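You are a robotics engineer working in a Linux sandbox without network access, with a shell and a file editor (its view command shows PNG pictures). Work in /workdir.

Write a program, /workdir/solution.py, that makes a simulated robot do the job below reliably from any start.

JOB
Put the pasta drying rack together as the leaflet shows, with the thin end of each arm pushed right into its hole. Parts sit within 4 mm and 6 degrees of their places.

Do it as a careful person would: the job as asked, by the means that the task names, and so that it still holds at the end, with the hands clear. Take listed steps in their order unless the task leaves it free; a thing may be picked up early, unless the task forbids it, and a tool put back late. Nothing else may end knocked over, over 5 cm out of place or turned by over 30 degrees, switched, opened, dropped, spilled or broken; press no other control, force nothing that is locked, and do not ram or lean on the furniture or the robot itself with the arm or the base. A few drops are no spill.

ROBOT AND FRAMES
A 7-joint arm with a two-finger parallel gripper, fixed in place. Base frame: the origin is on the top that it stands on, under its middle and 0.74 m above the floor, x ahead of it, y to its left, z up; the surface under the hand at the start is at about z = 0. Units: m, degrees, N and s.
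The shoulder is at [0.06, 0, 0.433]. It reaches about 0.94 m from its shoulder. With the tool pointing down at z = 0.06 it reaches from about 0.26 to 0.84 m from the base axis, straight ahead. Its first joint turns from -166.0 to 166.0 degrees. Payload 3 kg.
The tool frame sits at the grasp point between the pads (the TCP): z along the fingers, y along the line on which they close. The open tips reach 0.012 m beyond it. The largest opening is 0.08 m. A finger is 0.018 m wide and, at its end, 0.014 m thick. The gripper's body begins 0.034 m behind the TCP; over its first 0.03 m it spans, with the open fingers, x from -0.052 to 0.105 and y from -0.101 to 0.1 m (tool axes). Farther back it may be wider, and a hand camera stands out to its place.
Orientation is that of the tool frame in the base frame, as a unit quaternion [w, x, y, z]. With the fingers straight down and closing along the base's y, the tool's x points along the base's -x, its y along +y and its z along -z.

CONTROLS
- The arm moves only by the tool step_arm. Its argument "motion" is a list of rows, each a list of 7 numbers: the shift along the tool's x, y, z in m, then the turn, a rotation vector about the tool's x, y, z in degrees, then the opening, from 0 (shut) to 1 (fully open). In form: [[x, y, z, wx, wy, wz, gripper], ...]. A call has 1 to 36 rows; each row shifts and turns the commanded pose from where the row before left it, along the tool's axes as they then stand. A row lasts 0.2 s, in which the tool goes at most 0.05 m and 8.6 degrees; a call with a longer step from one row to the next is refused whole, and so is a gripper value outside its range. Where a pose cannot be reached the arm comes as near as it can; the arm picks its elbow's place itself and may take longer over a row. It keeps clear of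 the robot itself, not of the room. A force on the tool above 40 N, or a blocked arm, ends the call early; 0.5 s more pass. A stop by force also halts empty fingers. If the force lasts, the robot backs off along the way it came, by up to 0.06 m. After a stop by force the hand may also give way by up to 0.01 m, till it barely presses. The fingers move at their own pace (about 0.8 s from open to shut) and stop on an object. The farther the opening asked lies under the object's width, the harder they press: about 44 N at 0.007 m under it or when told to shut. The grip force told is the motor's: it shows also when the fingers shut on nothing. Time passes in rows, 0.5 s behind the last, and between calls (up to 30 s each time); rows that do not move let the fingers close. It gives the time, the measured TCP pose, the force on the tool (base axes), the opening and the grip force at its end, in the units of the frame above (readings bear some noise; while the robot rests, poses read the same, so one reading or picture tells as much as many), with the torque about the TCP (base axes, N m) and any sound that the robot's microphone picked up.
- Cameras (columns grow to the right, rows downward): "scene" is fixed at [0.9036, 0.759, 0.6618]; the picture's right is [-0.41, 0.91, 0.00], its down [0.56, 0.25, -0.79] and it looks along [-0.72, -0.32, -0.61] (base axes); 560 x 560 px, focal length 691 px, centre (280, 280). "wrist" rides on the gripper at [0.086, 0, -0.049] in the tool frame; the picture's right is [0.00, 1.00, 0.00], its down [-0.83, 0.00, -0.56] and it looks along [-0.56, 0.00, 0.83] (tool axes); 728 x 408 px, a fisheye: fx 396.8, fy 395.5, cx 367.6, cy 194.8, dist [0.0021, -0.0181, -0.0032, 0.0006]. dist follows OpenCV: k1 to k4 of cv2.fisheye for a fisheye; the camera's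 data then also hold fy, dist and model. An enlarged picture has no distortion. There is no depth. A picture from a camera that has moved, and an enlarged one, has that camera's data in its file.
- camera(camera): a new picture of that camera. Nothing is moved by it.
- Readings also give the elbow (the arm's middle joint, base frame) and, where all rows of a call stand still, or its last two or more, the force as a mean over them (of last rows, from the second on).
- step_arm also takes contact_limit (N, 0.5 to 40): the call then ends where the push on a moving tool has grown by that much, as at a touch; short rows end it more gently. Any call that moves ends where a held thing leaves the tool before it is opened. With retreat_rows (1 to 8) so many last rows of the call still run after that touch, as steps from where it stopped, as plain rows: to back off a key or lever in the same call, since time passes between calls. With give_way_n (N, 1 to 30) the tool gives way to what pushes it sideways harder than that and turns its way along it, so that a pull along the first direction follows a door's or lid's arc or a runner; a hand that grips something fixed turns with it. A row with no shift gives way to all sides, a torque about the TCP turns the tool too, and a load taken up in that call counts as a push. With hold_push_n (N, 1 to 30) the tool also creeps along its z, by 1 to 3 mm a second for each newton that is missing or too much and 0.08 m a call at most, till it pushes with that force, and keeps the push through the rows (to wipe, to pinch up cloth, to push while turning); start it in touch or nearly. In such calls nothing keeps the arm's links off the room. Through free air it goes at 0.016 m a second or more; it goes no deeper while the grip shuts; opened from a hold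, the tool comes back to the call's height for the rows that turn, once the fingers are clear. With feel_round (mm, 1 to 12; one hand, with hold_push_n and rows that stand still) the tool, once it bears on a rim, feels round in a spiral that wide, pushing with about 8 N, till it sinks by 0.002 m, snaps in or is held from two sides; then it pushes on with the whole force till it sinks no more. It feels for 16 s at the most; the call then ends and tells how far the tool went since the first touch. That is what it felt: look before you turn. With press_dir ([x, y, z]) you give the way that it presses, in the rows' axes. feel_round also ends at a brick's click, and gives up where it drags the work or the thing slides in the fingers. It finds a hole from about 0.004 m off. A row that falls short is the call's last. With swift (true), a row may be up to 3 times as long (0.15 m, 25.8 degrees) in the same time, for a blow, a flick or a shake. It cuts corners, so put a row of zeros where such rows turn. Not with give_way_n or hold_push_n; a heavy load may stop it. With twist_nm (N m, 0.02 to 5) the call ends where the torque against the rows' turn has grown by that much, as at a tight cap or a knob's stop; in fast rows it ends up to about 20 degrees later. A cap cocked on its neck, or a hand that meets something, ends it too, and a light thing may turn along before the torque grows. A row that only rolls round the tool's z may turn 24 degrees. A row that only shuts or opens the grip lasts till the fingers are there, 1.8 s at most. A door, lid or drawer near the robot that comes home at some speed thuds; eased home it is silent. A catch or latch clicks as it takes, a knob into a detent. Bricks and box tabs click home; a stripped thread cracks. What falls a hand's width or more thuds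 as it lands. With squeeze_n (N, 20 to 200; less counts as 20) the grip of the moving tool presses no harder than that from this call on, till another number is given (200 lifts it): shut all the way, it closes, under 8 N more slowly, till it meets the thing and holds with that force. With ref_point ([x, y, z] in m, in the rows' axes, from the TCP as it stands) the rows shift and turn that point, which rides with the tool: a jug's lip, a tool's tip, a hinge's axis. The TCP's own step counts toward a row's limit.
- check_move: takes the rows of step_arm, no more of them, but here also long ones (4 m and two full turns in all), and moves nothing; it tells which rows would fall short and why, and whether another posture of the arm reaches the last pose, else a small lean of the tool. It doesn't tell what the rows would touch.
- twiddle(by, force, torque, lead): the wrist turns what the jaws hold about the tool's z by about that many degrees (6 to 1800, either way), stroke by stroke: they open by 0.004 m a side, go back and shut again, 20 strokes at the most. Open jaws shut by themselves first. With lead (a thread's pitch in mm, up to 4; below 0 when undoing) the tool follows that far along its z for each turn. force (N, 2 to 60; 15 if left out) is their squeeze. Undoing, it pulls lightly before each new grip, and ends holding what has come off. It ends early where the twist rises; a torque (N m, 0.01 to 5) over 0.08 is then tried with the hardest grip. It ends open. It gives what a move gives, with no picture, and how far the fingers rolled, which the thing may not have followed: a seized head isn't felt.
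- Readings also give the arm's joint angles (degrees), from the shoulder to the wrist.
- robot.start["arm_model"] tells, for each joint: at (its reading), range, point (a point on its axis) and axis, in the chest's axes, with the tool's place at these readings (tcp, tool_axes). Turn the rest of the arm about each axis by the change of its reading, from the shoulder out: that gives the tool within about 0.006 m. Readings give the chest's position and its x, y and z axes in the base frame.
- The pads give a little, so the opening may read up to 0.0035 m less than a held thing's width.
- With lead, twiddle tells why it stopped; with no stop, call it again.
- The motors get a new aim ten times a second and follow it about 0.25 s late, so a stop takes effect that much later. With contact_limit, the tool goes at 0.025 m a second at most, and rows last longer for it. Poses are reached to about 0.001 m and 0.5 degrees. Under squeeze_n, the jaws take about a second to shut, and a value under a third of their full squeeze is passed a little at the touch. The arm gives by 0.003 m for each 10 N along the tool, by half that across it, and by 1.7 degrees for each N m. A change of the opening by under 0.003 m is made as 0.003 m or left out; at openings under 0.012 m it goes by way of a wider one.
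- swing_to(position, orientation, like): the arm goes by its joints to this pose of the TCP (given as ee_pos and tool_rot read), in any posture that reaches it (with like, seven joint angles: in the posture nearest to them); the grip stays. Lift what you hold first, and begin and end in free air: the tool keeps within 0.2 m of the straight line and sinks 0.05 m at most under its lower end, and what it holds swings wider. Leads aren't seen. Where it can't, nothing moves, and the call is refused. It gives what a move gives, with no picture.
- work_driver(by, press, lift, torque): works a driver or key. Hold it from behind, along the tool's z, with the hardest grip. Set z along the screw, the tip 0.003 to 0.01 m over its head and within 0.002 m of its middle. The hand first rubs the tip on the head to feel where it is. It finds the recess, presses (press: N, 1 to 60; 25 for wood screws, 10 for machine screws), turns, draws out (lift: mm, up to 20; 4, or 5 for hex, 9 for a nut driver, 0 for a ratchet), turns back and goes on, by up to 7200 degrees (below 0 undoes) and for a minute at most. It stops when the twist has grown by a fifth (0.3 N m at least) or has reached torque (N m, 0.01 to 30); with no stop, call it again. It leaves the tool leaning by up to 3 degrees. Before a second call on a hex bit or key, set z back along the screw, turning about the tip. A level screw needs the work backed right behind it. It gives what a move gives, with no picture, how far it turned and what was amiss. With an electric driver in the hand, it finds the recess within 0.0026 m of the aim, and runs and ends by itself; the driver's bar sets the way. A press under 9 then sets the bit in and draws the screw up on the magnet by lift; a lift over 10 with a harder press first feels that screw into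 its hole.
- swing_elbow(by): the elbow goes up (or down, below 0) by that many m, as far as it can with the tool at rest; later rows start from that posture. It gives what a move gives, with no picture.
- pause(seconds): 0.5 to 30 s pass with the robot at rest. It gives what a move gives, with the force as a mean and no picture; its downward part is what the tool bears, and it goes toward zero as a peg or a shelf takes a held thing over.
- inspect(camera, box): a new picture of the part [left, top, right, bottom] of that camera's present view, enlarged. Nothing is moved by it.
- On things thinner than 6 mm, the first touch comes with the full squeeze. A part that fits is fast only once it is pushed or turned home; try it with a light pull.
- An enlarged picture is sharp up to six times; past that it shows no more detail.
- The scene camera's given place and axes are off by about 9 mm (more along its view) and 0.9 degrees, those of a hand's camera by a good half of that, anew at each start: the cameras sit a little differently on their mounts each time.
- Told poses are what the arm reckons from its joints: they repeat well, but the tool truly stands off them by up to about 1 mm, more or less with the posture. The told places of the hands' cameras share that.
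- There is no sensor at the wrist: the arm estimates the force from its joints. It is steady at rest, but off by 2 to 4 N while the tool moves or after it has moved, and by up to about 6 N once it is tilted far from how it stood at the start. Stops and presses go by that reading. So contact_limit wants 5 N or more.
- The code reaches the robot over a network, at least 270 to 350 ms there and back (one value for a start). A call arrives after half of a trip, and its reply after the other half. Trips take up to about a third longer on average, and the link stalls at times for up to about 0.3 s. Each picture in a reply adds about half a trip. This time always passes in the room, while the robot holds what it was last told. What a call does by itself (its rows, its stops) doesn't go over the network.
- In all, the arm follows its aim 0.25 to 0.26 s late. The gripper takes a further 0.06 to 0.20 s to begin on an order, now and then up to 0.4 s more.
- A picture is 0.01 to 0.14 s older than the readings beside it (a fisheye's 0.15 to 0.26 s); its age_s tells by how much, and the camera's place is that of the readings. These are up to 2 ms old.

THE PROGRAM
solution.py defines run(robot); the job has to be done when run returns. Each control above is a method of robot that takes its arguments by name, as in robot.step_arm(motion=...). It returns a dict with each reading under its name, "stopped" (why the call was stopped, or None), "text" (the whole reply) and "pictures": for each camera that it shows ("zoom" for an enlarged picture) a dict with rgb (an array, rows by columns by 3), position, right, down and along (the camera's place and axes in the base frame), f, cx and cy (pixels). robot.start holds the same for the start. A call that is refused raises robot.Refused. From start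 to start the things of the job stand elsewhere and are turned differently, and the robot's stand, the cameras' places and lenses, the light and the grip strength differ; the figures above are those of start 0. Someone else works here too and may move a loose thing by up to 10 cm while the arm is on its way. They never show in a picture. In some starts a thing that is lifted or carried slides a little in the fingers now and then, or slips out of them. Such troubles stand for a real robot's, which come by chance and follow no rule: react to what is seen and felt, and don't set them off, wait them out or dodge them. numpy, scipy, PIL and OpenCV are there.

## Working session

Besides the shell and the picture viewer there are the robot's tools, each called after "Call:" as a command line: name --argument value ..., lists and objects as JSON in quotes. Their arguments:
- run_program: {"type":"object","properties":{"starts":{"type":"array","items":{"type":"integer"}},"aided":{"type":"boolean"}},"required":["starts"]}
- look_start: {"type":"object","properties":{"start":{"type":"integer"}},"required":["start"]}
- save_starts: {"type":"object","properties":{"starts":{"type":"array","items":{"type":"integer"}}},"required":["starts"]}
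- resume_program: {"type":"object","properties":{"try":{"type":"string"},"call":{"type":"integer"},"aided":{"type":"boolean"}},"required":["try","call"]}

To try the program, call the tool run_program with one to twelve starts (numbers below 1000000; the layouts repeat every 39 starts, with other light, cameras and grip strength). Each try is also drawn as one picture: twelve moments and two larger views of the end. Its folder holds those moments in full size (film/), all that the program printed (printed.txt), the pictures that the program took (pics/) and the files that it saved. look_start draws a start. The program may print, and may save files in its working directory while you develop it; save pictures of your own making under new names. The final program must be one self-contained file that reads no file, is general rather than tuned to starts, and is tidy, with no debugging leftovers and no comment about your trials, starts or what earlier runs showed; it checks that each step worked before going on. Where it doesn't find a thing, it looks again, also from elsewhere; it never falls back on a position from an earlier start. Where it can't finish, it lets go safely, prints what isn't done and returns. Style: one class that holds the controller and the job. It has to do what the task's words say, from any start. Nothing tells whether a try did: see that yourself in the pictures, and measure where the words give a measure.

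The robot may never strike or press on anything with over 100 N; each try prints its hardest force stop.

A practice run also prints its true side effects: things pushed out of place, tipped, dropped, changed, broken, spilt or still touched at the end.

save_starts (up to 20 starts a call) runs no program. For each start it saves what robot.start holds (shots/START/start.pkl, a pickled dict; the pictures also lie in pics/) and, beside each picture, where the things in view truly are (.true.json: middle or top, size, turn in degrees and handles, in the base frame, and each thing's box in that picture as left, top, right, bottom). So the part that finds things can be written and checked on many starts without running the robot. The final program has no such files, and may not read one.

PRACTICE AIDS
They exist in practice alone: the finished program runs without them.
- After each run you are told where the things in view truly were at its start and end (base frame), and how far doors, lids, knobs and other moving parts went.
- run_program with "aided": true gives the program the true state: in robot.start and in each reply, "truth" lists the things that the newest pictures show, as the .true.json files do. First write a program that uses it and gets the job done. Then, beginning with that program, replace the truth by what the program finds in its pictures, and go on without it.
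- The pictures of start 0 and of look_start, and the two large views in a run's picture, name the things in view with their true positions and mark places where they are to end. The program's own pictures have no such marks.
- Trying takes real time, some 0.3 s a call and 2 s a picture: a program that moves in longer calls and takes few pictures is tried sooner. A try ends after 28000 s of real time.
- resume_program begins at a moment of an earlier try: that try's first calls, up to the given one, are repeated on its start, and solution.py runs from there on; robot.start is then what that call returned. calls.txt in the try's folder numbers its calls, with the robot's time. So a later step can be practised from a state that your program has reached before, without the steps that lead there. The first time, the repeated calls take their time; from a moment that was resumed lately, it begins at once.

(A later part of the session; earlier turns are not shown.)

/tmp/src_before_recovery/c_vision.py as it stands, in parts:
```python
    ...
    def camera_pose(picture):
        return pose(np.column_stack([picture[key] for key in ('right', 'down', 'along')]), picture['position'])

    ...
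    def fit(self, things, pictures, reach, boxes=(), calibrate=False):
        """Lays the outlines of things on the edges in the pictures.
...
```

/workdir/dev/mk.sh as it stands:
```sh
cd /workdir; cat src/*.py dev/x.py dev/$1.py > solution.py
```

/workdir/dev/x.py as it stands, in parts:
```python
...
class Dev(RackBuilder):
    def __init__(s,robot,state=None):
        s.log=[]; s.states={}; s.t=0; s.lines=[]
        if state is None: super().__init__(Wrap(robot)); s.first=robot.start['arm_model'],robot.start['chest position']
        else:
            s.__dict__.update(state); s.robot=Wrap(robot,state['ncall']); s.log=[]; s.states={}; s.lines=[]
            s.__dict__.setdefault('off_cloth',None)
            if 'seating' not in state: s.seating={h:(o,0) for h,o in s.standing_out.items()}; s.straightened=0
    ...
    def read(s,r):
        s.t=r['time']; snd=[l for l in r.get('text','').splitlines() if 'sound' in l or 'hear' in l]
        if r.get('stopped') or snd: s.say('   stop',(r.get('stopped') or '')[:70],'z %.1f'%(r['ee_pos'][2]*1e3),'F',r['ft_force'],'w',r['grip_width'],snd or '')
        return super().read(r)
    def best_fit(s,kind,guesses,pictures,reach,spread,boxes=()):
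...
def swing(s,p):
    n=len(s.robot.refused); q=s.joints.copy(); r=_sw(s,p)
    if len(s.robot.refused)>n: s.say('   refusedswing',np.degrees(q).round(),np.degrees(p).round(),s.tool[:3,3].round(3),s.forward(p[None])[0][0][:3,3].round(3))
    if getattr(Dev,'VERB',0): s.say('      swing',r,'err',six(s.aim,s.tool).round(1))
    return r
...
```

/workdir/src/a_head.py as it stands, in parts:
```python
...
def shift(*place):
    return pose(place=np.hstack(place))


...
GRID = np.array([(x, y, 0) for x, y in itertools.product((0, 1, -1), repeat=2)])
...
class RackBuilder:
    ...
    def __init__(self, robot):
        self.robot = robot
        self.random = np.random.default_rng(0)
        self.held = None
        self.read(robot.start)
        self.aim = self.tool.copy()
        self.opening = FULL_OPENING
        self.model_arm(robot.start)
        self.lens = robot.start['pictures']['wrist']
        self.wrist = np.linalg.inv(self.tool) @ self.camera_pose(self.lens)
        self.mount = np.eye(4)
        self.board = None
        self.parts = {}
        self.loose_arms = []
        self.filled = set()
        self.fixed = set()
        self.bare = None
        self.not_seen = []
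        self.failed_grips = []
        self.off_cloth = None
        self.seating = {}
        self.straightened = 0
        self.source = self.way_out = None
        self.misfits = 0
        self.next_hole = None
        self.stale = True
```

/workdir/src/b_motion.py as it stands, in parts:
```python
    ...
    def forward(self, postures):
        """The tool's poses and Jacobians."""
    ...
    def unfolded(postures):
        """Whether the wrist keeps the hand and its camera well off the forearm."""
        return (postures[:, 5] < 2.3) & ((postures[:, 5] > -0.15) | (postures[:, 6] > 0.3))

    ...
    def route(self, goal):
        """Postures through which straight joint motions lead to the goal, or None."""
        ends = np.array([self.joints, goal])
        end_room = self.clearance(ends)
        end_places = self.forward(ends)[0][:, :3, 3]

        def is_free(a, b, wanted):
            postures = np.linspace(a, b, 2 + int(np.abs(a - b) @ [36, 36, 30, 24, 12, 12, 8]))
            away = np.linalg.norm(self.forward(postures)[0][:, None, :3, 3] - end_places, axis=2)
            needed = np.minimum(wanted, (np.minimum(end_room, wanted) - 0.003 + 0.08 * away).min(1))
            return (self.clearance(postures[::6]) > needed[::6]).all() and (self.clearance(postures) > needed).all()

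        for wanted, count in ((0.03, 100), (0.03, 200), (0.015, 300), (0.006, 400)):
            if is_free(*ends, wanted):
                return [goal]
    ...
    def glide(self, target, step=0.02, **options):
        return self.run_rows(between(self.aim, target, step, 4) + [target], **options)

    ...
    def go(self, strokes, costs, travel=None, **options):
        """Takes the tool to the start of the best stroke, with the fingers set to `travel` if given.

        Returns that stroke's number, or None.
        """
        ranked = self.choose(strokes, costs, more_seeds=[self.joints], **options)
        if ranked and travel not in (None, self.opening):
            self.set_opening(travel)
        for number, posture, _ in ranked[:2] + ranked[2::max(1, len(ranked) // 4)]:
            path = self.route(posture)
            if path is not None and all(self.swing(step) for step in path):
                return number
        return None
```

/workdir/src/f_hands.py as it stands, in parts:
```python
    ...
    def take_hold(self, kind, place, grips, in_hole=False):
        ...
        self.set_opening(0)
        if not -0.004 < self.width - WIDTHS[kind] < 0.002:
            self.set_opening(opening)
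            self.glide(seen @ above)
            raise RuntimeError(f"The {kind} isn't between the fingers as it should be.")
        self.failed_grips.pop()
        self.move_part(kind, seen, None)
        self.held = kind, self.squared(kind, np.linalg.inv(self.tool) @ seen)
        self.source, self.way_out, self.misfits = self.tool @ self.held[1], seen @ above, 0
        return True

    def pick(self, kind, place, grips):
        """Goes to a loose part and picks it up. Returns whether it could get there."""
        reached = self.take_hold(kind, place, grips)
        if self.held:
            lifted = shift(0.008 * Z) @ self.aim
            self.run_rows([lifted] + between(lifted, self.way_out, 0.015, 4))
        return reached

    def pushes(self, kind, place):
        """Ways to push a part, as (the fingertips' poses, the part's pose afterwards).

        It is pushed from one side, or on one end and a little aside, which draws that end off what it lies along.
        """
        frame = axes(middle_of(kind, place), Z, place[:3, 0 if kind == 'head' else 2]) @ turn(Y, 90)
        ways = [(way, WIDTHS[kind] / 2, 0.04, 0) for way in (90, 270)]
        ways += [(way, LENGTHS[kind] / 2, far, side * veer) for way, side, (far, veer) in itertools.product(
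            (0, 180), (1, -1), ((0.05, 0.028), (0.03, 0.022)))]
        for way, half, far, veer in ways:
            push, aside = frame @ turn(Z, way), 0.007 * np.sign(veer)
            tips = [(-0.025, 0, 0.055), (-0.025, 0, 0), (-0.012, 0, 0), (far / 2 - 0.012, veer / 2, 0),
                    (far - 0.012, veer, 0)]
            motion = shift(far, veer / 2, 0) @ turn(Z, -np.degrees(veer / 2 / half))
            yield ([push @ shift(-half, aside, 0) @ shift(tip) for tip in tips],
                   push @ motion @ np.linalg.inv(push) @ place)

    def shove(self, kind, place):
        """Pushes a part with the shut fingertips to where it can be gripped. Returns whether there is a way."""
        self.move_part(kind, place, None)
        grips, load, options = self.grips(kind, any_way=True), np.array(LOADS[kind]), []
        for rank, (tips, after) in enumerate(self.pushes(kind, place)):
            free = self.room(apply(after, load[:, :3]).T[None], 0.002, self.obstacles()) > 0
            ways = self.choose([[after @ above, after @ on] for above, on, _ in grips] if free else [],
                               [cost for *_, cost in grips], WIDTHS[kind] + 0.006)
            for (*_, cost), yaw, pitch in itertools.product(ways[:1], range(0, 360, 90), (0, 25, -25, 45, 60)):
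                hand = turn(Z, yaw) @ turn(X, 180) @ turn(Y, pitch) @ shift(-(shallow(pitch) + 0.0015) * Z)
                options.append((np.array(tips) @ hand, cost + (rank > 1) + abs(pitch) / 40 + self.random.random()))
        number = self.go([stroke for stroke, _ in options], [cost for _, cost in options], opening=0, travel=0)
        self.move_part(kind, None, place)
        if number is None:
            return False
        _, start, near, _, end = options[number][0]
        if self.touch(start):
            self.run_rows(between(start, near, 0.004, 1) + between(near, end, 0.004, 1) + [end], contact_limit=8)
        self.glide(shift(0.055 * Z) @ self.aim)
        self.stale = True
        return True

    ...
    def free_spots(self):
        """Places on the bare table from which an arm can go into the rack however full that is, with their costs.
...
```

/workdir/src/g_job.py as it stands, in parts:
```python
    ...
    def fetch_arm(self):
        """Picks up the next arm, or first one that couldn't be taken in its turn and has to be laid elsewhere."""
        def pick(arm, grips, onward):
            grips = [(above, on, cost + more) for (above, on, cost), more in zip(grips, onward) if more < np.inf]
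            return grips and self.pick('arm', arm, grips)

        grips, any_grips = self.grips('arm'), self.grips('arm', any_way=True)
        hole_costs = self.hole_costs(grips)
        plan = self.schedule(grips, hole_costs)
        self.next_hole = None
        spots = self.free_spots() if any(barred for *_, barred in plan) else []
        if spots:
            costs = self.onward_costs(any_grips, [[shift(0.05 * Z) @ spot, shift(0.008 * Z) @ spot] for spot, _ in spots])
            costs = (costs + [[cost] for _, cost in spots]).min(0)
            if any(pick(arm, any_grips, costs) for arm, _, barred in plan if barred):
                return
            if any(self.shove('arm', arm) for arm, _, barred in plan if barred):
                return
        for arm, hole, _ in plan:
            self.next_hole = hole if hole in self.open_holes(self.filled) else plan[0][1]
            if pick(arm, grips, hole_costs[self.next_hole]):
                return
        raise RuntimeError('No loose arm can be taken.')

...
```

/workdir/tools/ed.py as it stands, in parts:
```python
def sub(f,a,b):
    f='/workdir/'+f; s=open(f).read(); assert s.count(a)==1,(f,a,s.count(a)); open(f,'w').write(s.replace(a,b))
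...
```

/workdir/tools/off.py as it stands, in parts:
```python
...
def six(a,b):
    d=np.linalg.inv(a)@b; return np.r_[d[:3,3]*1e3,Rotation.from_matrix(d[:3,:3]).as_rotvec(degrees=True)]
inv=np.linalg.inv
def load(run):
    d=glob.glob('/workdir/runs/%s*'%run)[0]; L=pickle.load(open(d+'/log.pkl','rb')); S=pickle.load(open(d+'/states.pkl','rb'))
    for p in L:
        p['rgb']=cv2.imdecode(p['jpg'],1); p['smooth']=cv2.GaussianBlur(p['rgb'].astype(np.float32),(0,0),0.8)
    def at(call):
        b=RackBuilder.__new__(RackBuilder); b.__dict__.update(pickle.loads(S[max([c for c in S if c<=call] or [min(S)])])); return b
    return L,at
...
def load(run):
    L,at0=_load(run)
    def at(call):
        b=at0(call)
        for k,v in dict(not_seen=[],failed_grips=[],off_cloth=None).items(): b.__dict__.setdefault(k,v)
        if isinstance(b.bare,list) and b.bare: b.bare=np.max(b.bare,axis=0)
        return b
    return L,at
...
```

Call:
run_program --starts '[13,22]' --aided true

```text
start 13: the program ran to its end; ended at 107 s after 96 calls; force stops 0; side effects: none; picture: runs/045_start13/film.png
truly, at the start (base frame, m): rack foot middle [0.146, -0.491, 0.029], turned -89.0 degrees; rack post middle [0.299, -0.319, 0.025], turned -5.0 degrees; rack head middle [0.306, -0.547, 0.036], turned 117.0 degrees; rack arm middle [0.15, -0.347, 0.029], turned -179.0 degrees; rack arm middle [0.149, -0.302, 0.029], turned -179.0 degrees; rack arm middle [0.149, -0.257, 0.029], turned -179.0 degrees; rack arm middle [0.148, -0.212, 0.029], turned -179.0 degrees; rack arm middle [0.153, -0.637, 0.029], turned -179.0 degrees; rack arm middle [0.153, -0.682, 0.029], turned -179.0 degrees; rack arm middle [0.154, -0.727, 0.029], turned -179.0 degrees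; rack arm middle [0.154, -0.772, 0.029], turned -179.0 degrees; drying rack board middle [0.196, -0.491, 0.014], turned -89.0 degrees; drying rack leaflet middle [0.482, -0.234, 0.133], turned -90.0 degrees; green t-shirt middle [0.483, -0.64, 0.032], its own corners (two of the hem, then the upper outer ends) [[0.404, -0.645, 0.001], [0.476, -0.636, 0.001], [0.533, -0.739, 0.001], [0.428, -0.564, 0.001]], the middle of its top edge [0.567, -0.663, 0.005], 21% lying open
truly, at the end (base frame, m): rack foot middle [0.146, -0.491, 0.029], turned -89.0 degrees; rack post middle [0.299, -0.319, 0.025], turned -5.0 degrees; rack head middle [0.306, -0.547, 0.036], turned 117.0 degrees; rack arm middle [0.15, -0.347, 0.029], turned -179.0 degrees; rack arm middle [0.149, -0.302, 0.029], turned -179.0 degrees; rack arm middle [0.149, -0.257, 0.029], turned -179.0 degrees; rack arm middle [0.148, -0.212, 0.029], turned -179.0 degrees; rack arm middle [0.153, -0.637, 0.029], turned -179.0 degrees; rack arm middle [0.153, -0.682, 0.029], turned -179.0 degrees; rack arm middle [0.154, -0.727, 0.029], turned -179.0 degrees; rack arm middle [0.154, -0.772, 0.029], turned -179.0 degrees; drying rack board middle [0.196, -0.491, 0.014], turned -89.0 degrees

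start 22: the program ran to its end; ended at 108 s after 95 calls; force stops 0; side effects: none; picture: runs/045_start22/film.png
truly, at the start (base frame, m): rack foot middle [0.526, 0.242, 0.029], turned 1.0 degrees; rack post middle [0.354, 0.395, 0.025], turned 86.0 degrees; rack head middle [0.598, 0.403, 0.036], turned 168.0 degrees; rack arm middle [0.382, 0.245, 0.029], turned -89.0 degrees; rack arm middle [0.337, 0.244, 0.029], turned -89.0 degrees; rack arm middle [0.292, 0.244, 0.029], turned -89.0 degrees; rack arm middle [0.247, 0.243, 0.029], turned -89.0 degrees; rack arm middle [0.672, 0.248, 0.029], turned -89.0 degrees; rack arm middle [0.717, 0.249, 0.029], turned -89.0 degrees; rack arm middle [0.762, 0.249, 0.029], turned -89.0 degrees; rack arm middle [0.807, 0.25, 0.029], turned -89.0 degrees; drying rack board middle [0.526, 0.292, 0.014], turned 1.0 degrees; drying rack leaflet middle [0.229, 0.577, 0.133], turned 1.0 degrees
truly, at the end (base frame, m): rack foot middle [0.526, 0.242, 0.029], turned 1.0 degrees; rack post middle [0.354, 0.395, 0.025], turned 86.0 degrees; rack head middle [0.598, 0.403, 0.036], turned 168.0 degrees; rack arm middle [0.382, 0.245, 0.029], turned -89.0 degrees; rack arm middle [0.337, 0.244, 0.029], turned -89.0 degrees; rack arm middle [0.292, 0.244, 0.029], turned -89.0 degrees; rack arm middle [0.247, 0.243, 0.029], turned -89.0 degrees; rack arm middle [0.672, 0.248, 0.029], turned -89.0 degrees; rack arm middle [0.717, 0.249, 0.029], turned -89.0 degrees; rack arm middle [0.762, 0.249, 0.029], turned -89.0 degrees; rack arm middle [0.807, 0.25, 0.029], turned -89.0 degrees; drying rack board middle [0.526, 0.292, 0.014], turned 1.0 degrees; green t-shirt middle [0.641, 0.583, 0.032], its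 own corners (two of the hem, then the upper outer ends) [[0.646, 0.504, 0.001], [0.637, 0.576, 0.001], [0.739, 0.632, 0.001], [0.564, 0.528, 0.001]], the middle of its top edge [0.663, 0.667, 0.005], 21% lying open
```

```bash
cd /workdir; cat > /tmp/t6.py <<'E'
exec(open('tools/off.py').read())
for run in ('045_start13','045_start22'):
    L,at=load(run); b=at(999); rec=pickle.load(open('runs/%s/rec.pkl'%run,'rb')); H=b.parts['head']
    R={}
    for rep,k,aim,tool,cam,q in rec:
        p=L[k]
        pl,s=b.best_fit('head',[H@shift(o) for o in 0.003*GRID],[p],0.002,(0.003,0.003,0.002,0.1,0.1,2))
        pl,s,_=b.fit([('head',pl,(0.003,0.003,0.002,0.1,0.1,2))],[p],0.0006)[0]
        # inspect picture has own frame rotated? use relative to keep's frame
        rel=inv(tool@b.wrist)@pl
        fk=b.forward(q[None])[0][0]
        R.setdefault(rep,[]).append([six(H,F@rel) for F in (tool@b.wrist,cam,aim@b.wrist,fk@b.wrist)]+[six(aim,tool),six(aim,cam@inv(b.wrist)),six(cam,b.camera_pose(p))])
    for rep,v in R.items():
        v=np.array(v); print(run,rep)
        for n,m,s in zip(('tool','cam','aim','fk','tool-aim','cam-aim','zoom-cam'),v.mean(0),v.std(0)): print('   %-9s'%n,m.round(2),s.round(2))
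E
python3 /tmp/t6.py
```

```text
045_start13 0
   tool      [-0.67  1.58  0.89 -0.27 -0.29 -0.59] [0.21 0.16 0.16 0.03 0.04 0.06]
   cam       [-0.08  1.83  0.91 -0.28 -0.37 -0.58] [0.1  0.18 0.2  0.02 0.03 0.02]
   aim       [-0.48  1.63  0.92 -0.25 -0.3  -0.67] [0.34 0.39 0.37 0.18 0.11 0.11]
   fk        [-0.81  1.49  0.72 -0.26 -0.27 -0.59] [0.4  0.56 0.42 0.03 0.06 0.06]
   tool-aim  [-0.11  0.1   0.   -0.01  0.   -0.09] [0.25 0.29 0.36 0.19 0.14 0.13]
   cam-aim   [ 0.   -0.37  0.    0.05  0.06 -0.09] [0.29 0.26 0.29 0.17 0.12 0.11]
   zoom-cam  [ 0.01  0.01  0.03 -0.    0.    0.  ] [0.04 0.03 0.07 0.   0.   0.01]
045_start13 1
   tool      [ 0.28  0.48  1.36  0.33  0.28 -0.56] [0.09 0.12 0.16 0.02 0.03 0.05]
   cam       [-0.42  1.14  1.35  0.39  0.33 -0.58] [0.17 0.07 0.12 0.02 0.02 0.03]
   aim       [ 0.15  0.51  1.32  0.33  0.37 -0.52] [0.35 0.57 0.35 0.19 0.13 0.09]
   fk        [-0.03  0.29  1.17  0.32  0.28 -0.62] [0.47 0.45 0.45 0.02 0.06 0.08]
   tool-aim  [ 0.02 -0.06 -0.04 -0.06 -0.06  0.03] [0.23 0.34 0.26 0.18 0.15 0.09]
   cam-aim   [ 0.8  -0.12 -0.04 -0.07  0.01  0.05] [0.26 0.37 0.33 0.19 0.14 0.09]
   zoom-cam  [-0.   -0.01 -0.01  0.   -0.    0.  ] [0.01 0.06 0.06 0.01 0.01 0.01]
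045_start13 2
   tool      [-0.3   0.46  1.36  0.45  0.02 -0.61] [0.15 0.13 0.09 0.02 0.03 0.04]
   cam       [-0.6   1.41  1.24  0.53  0.02 -0.61] [0.15 0.12 0.15 0.01 0.02 0.02]
   aim       [-0.35  0.17  1.37  0.4   0.07 -0.62] [0.41 0.47 0.22 0.13 0.13 0.15]
   fk        [-0.22  0.31  1.42  0.43  0.01 -0.62] [0.16 0.55 0.13 0.02 0.03 0.03]
   tool-aim  [ 0.17 -0.06  0.02 -0.05  0.05 -0.  ] [0.3  0.19 0.19 0.13 0.13 0.15]
   cam-aim   [ 0.94 -0.36  0.15 -0.05  0.13 -0.01] [0.23 0.34 0.17 0.12 0.14 0.14]
   zoom-cam  [-0.  0.  0. -0. -0. -0.] [0.04 0.04 0.03 0.01 0.   0.  ]
045_start22 0
   tool      [-1.78  0.55  0.52 -0.24 -0.1   0.94] [0.17 0.19 0.19 0.04 0.04 0.08]
   cam       [-2.57  0.99  0.7  -0.13 -0.04  0.93] [0.16 0.13 0.17 0.02 0.03 0.02]
   aim       [-1.87  0.72  0.45 -0.21 -0.01  0.93] [0.3  0.41 0.28 0.13 0.12 0.12]
   fk        [-1.76  0.59  0.87 -0.21 -0.09  0.94] [0.37 0.47 0.42 0.05 0.05 0.09]
   tool-aim  [ 0.02  0.16 -0.07  0.04  0.08 -0.  ] [0.26 0.2  0.31 0.13 0.15 0.16]
   cam-aim   [-0.53  0.48 -0.36  0.08 -0.04  0.02] [0.18 0.15 0.29 0.09 0.12 0.14]
   zoom-cam  [-0.04  0.04 -0.03  0.    0.    0.  ] [0.05 0.03 0.07 0.   0.01 0.01]
045_start22 1
   tool      [0.38 1.15 0.86 0.27 0.05 0.95] [0.13 0.13 0.18 0.03 0.04 0.03]
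   cam       [0.16 1.34 0.88 0.29 0.08 0.96] [0.12 0.13 0.17 0.02 0.03 0.03]
   aim       [0.48 1.27 0.91 0.37 0.11 0.95] [0.38 0.34 0.36 0.06 0.15 0.12]
   fk        [0.26 1.11 0.99 0.28 0.06 0.95] [0.25 0.23 0.3  0.03 0.03 0.05]
   tool-aim  [ 0.25 -0.09  0.05  0.02 -0.11 -0.  ] [0.27 0.28 0.43 0.12 0.13 0.13]
   cam-aim   [ 0.46 -0.08  0.03  0.04 -0.08 -0.01] [0.24 0.24 0.26 0.11 0.12 0.14]
   zoom-cam  [ 0.01  0.02  0.   -0.   -0.    0.  ] [0.01 0.03 0.06 0.01 0.01 0.01]
045_start22 2
   tool      [ 0.26  0.21  0.95  0.23 -0.14  0.96] [0.26 0.18 0.16 0.02 0.05 0.03]
   cam       [-0.09  0.32  0.95  0.28 -0.06  0.95] [0.15 0.15 0.13 0.02 0.02 0.02]
   aim       [ 0.35  0.44  0.93  0.31 -0.11  0.92] [0.31 0.4  0.18 0.15 0.12 0.13]
   fk        [ 0.18  0.14  1.14  0.25 -0.14  0.93] [0.39 0.48 0.35 0.04 0.05 0.05]
   tool-aim  [-0.05 -0.15 -0.02 -0.02 -0.08 -0.04] [0.33 0.31 0.29 0.12 0.14 0.13]
   cam-aim   [-0.05 -0.31 -0.01  0.06 -0.03 -0.03] [0.24 0.19 0.19 0.12 0.14 0.13]
   zoom-cam  [ 0.01 -0.02 -0.01 -0.    0.   -0.  ] [0.03 0.05 0.05 0.   0.   0.  ]
```

```bash
cd /workdir; cat > /tmp/e2.py <<'E'
exec(open('tools/ed.py').read())
sub('src/b_motion.py',"""all(self.swing(step) for step in path):
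                return number""","""all(self.swing(step) for step in path):
                self.read(self.robot.pause(seconds=0.5))
                return number""")
sub('src/b_motion.py','''"""Takes the tool to the start of the best stroke, with the fingers set to `travel` if given.

        Returns that stroke's number, or None.''','''"""Takes the tool to the start of the best stroke and lets it settle there.

        The fingers are set to `travel` first, if that is given. Returns the stroke's number, or None.''')
sub('src/b_motion.py',"""        end_places = self.forward(ends)[0][:, :3, 3]
""","""        end_places = self.forward(ends)[0][:, :3, 3]
        widening = np.maximum(0.08, -10 * end_room)
""")
sub('src/b_motion.py',"- 0.003 + 0.08 * away)","- 0.003 + widening * away)")
sub('src/b_motion.py',"Whether the wrist keeps the hand and its camera well off the forearm.","Whether the wrist stays out of the postures in which it is bent farthest.")
sub('src/f_hands.py',"""(far / 2 - 0.012, veer / 2, 0),
                    (far - 0.012, veer, 0)]""","""(far / 2 - 0.012, veer / 2, 0),
                    (far - 0.012, veer, 0), (far - 0.012, veer, 0.055)]""")
sub('src/f_hands.py',"_, start, near, _, end = options[number][0]","_, start, near, _, end, _ = options[number][0]")
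sub('src/f_hands.py',"""        self.glide(shift(0.055 * Z) @ self.aim)
        self.stale = True
""","""        self.glide(shift(0.055 * Z) @ self.aim)
        self.stale, self.shoves = True, self.shoves + 1
""")
sub('src/f_hands.py',"self.source, self.way_out, self.misfits = self.tool @ self.held[1], seen @ above, 0","self.source, self.way_out = self.tool @ self.held[1], seen @ above\n        self.misfits = self.shoves = 0")
sub('src/b_motion.py' if 0 else 'src/a_head.py',"self.misfits = 0","self.misfits = self.shoves = 0") if 'self.misfits = 0' in open('src/a_head.py').read() else sub('src/b_motion.py',"self.misfits = 0","self.misfits = self.shoves = 0")
sub('src/g_job.py',"""        spots = self.free_spots() if any(barred for *_, barred in plan) else []
""","""        barred = [arm for arm, _, relay in plan if relay]
        spots = self.free_spots() if barred else []
""")
sub('src/g_job.py',"""            if any(pick(arm, any_grips, costs) for arm, _, barred in plan if barred):
                return
            if any(self.shove('arm', arm) for arm, _, barred in plan if barred):
                return
""","""            if any(pick(arm, any_grips, costs) for arm in barred):
                return
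            if self.shoves < 2 and any(self.shove('arm', arm) for arm in barred):
                return
""")
sub('src/g_job.py',"""        raise RuntimeError('No loose arm can be taken.')""","""        if not any(self.shove('arm', arm) for arm in barred):
            raise RuntimeError('No loose arm can be taken.')""")
sub('dev/x.py',"s.__dict__.setdefault('off_cloth',None)","s.__dict__.setdefault('off_cloth',None); s.__dict__.setdefault('shoves',0)")
sub('tools/off.py',"off_cloth=None)","off_cloth=None,shoves=0)")
E
python3 /tmp/e2.py; grep -h "SETBACK" runs/03[1489]_*/trace.txt runs/029*/trace.txt | sed 's/.*SETBACK//' | sort | uniq -c | sort -rn; grep -l "head slipped\|post slipped" runs/*/trace.txt; grep -n "pause" tools/dry.py
```

```text
     14  No loose arm can be taken.
     13  The arm slipped out of the fingers.
     13  The arm isn't where it was.
     12  The foot can't be found.
     11  The post can't be taken.
      6  The head isn't where it was.
      4  The post isn't where it was.
      3  The arm can't be brought to a hole.
      2  The head slipped out of the fingers.
      1  There is no room to lay the arm down.
      1  The post slipped out of the fingers.
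      1  The post didn't stay in its place.
      1  Something is in the way to the head.
      1  Something is in the way to the arm.
      1  It isn't clear how the post sits in the fingers.
      1  It isn't clear how the arm sits in the fingers.
runs/031_start57/trace.txt
runs/034_start77/trace.txt
runs/038_start88/trace.txt
runs/043_start13/trace.txt
runs/043_start22/trace.txt
```

```bash
cd /workdir; cat tools/dry.py | head -50; cat tools/sm.py tools/fin.py; sh dev/mk.sh full; python3 -c "import ast;ast.parse(open('solution.py').read())"
```

```text
# kinematic dry run of the arm stage with ideal seeing
exec(open('tools/off.py').read())
import contextlib
class Dry(RackBuilder):
    def swing(s,p):
        s.joints=p.copy(); s.tool=s.forward(p[None])[0][0]; s.aim=s.tool.copy(); return True
    def run_rows(s,poses,**o):
        for t in poses[1::2]+poses[-1:]:
            q,ok=s.solve(t[None],s.joints[None],4,0.02); s.joints=q[0]
        s.tool=s.forward(s.joints[None])[0][0]; s.aim=poses[-1].copy()
        if gap(s.tool,s.aim)[0]>0.003: s.out+=' SHORT'
        return True
    def set_opening(s,o,**k):
        s.opening=o; s.width=o if o else 0.009
    def picture(s): return None
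    def measure_load(s,p): return True
    def look_closely(s,k,p,i): return p
    def take_stock(s): s.stale=False
    def check_rack(s): return True
    def zoom(s,*a): pass
    def follow_head(s,*a): pass
    def enter(s,hole,roll,rise):
        s.run_rows(sum([between(a,b,0.02,5) for a,b in itertools.pairwise([s.aim]+s.insertion(hole,roll,s.held[1]))],[])); return True
    def push_home(s,hole):
        s.let_go(s.aim@shift(-0.035*Z)); s.filled.add(hole); s.seating[hole]=(0,0); s.out+='>%d'%hole
    def take_hold(s,k,p,g,in_hole=False):
        r=super().take_hold(k,p,g)
        if r: s.out+=' (%d,%d)'%tuple(apply(inv(s.board),middle_of(k,p))[:2]*100)
        else: s.out+=' x'
        return r
    def set_aside(s):
        super().set_aside(); a=inv(s.board)@s.loose_arms[-1]; s.out+='~[%d,%d,%d]'%(*(middle_of('arm',a)[:2]*100).round(),round(heading(a[:3,2])))
    def give_up(s): s.out+=' GAVE UP'
    def advance(s):
        try: return super().advance()
        except RuntimeError as e:
            s.out+=' !'+str(e); s.bad+=1
            if s.bad>2: raise KeyError
            raise
def dry(n,jitter=0):
    b=Dry(Fake(n)); b.board,b.parts,b.loose_arms=truth(n); b.out=''; b.bad=0
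    if jitter:
        r=np.random.default_rng(n+jitter); c=b.board[:3,3]; M=shift(c+np.r_[r.uniform(-0.03,0.03,2),0])@turn(Z,r.uniform(-4,4))@shift(-c)
        b.board=M@b.board; b.parts={k:M@v for k,v in b.parts.items()}; b.loose_arms=[M@a for a in b.loose_arms]
        b.parts['foot']=b.parts['foot']@shift(*r.uniform(-0.015,0.015,2),0)@turn(Z,r.uniform(-20,20))
    for kind in('post','head'): b.parts[kind]=b.home(kind); b.fixed.add(kind)
    side=np.arange(-50,51)*0.01; x,y=np.meshgrid(side,side); P=apply(b.board,np.dstack([x,y,0*x]))
    b.bare=np.float32((y>-0.39)&(y<0.15)&((np.abs(x)>0.33)|(y<-0.15))&(np.abs(x)<0.42)&(np.linalg.norm(P,axis=2)>0.16))
    b.view(apply(b.home('head'),Z*HOLE_HEIGHT),0.2,0)
    return b
import glob,re,sys
for run in sorted(sum([glob.glob('runs/%s*'%a) for a in sys.argv[1:]],[])):
    T=open(run+'/trace.txt').read().splitlines(); out=[]; ev=[]
    for l in T:
        t=l.split('] ',1)[-1].split()
        if not t: continue
        if t[0]=='enter': out.append(' |'+t[1])
        elif t[0]=='depth': out.append(' %.0f'%float(t[1]))
        elif t[0]=='entered': out.append('+' if t[1]=='True' else 'X')
        elif t[0]in('push_again','grip_in_hole'): out.append(' AGAIN'+t[1])
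        elif t[0] in('straighten','shed'): out.append(' '+t[0][:4].upper())
        elif t[0]=='set_aside': out.append(' ~')
        elif t[0]=='press_on': out.append(' P')
        elif t[0] in('SETBACK','REFUSED','DROP','LANDED','MISSING') and 'slipped' not in l: ev.append(l[:150])
        elif t[0]=='stop' and not re.search('changed by as much',l): ev.append(l[:170])
    print(run[5:],''.join(out))
    for e in dict.fromkeys(ev): print('     ',e)
# last check_rack yaws, and true offsets at the end
exec(open('/workdir/tools/off.py').read())
import re
for run in sorted(sum([glob.glob('runs/%s*'%a) for a in sys.argv[1:]],[])):
    T=open(run+'/trace.txt').read(); checks=[c for c in T.split('check_rack')[1:]]
    Y=[[float(y) for y in re.findall(r'yaw (-?[\d.]+)',c.split('push_again')[0].split('take_hold')[0])] for c in checks]; Y=[y for y in Y if len(y)==8]
    tr=[t for t in pickle.load(open(run+'/truth.pkl','rb')) if sum(x[0]=='rack arm' for x in t[2])==8][-1][2]
    hc=np.array([t[1] for t in tr if t[0]=='rack head'][0]); f=[t for t in tr if t[0]=='rack foot'][0]; fc=np.array(f[1])
    A=np.array([t[1] for t in tr if t[0]=='rack arm'])-fc; a=(np.degrees(np.arctan2(A[:,1],A[:,0]))-f[2]+22.5)%45-22.5; r=np.hypot(A[:,0],A[:,1])
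    print(run[5:],'first',Y and Y[0],'n',len(Y),'| true side max %.1f r %.1f..%.1f'%(np.abs(np.radians(a)*97).max(),r.min()*1e3,r.max()*1e3))
```

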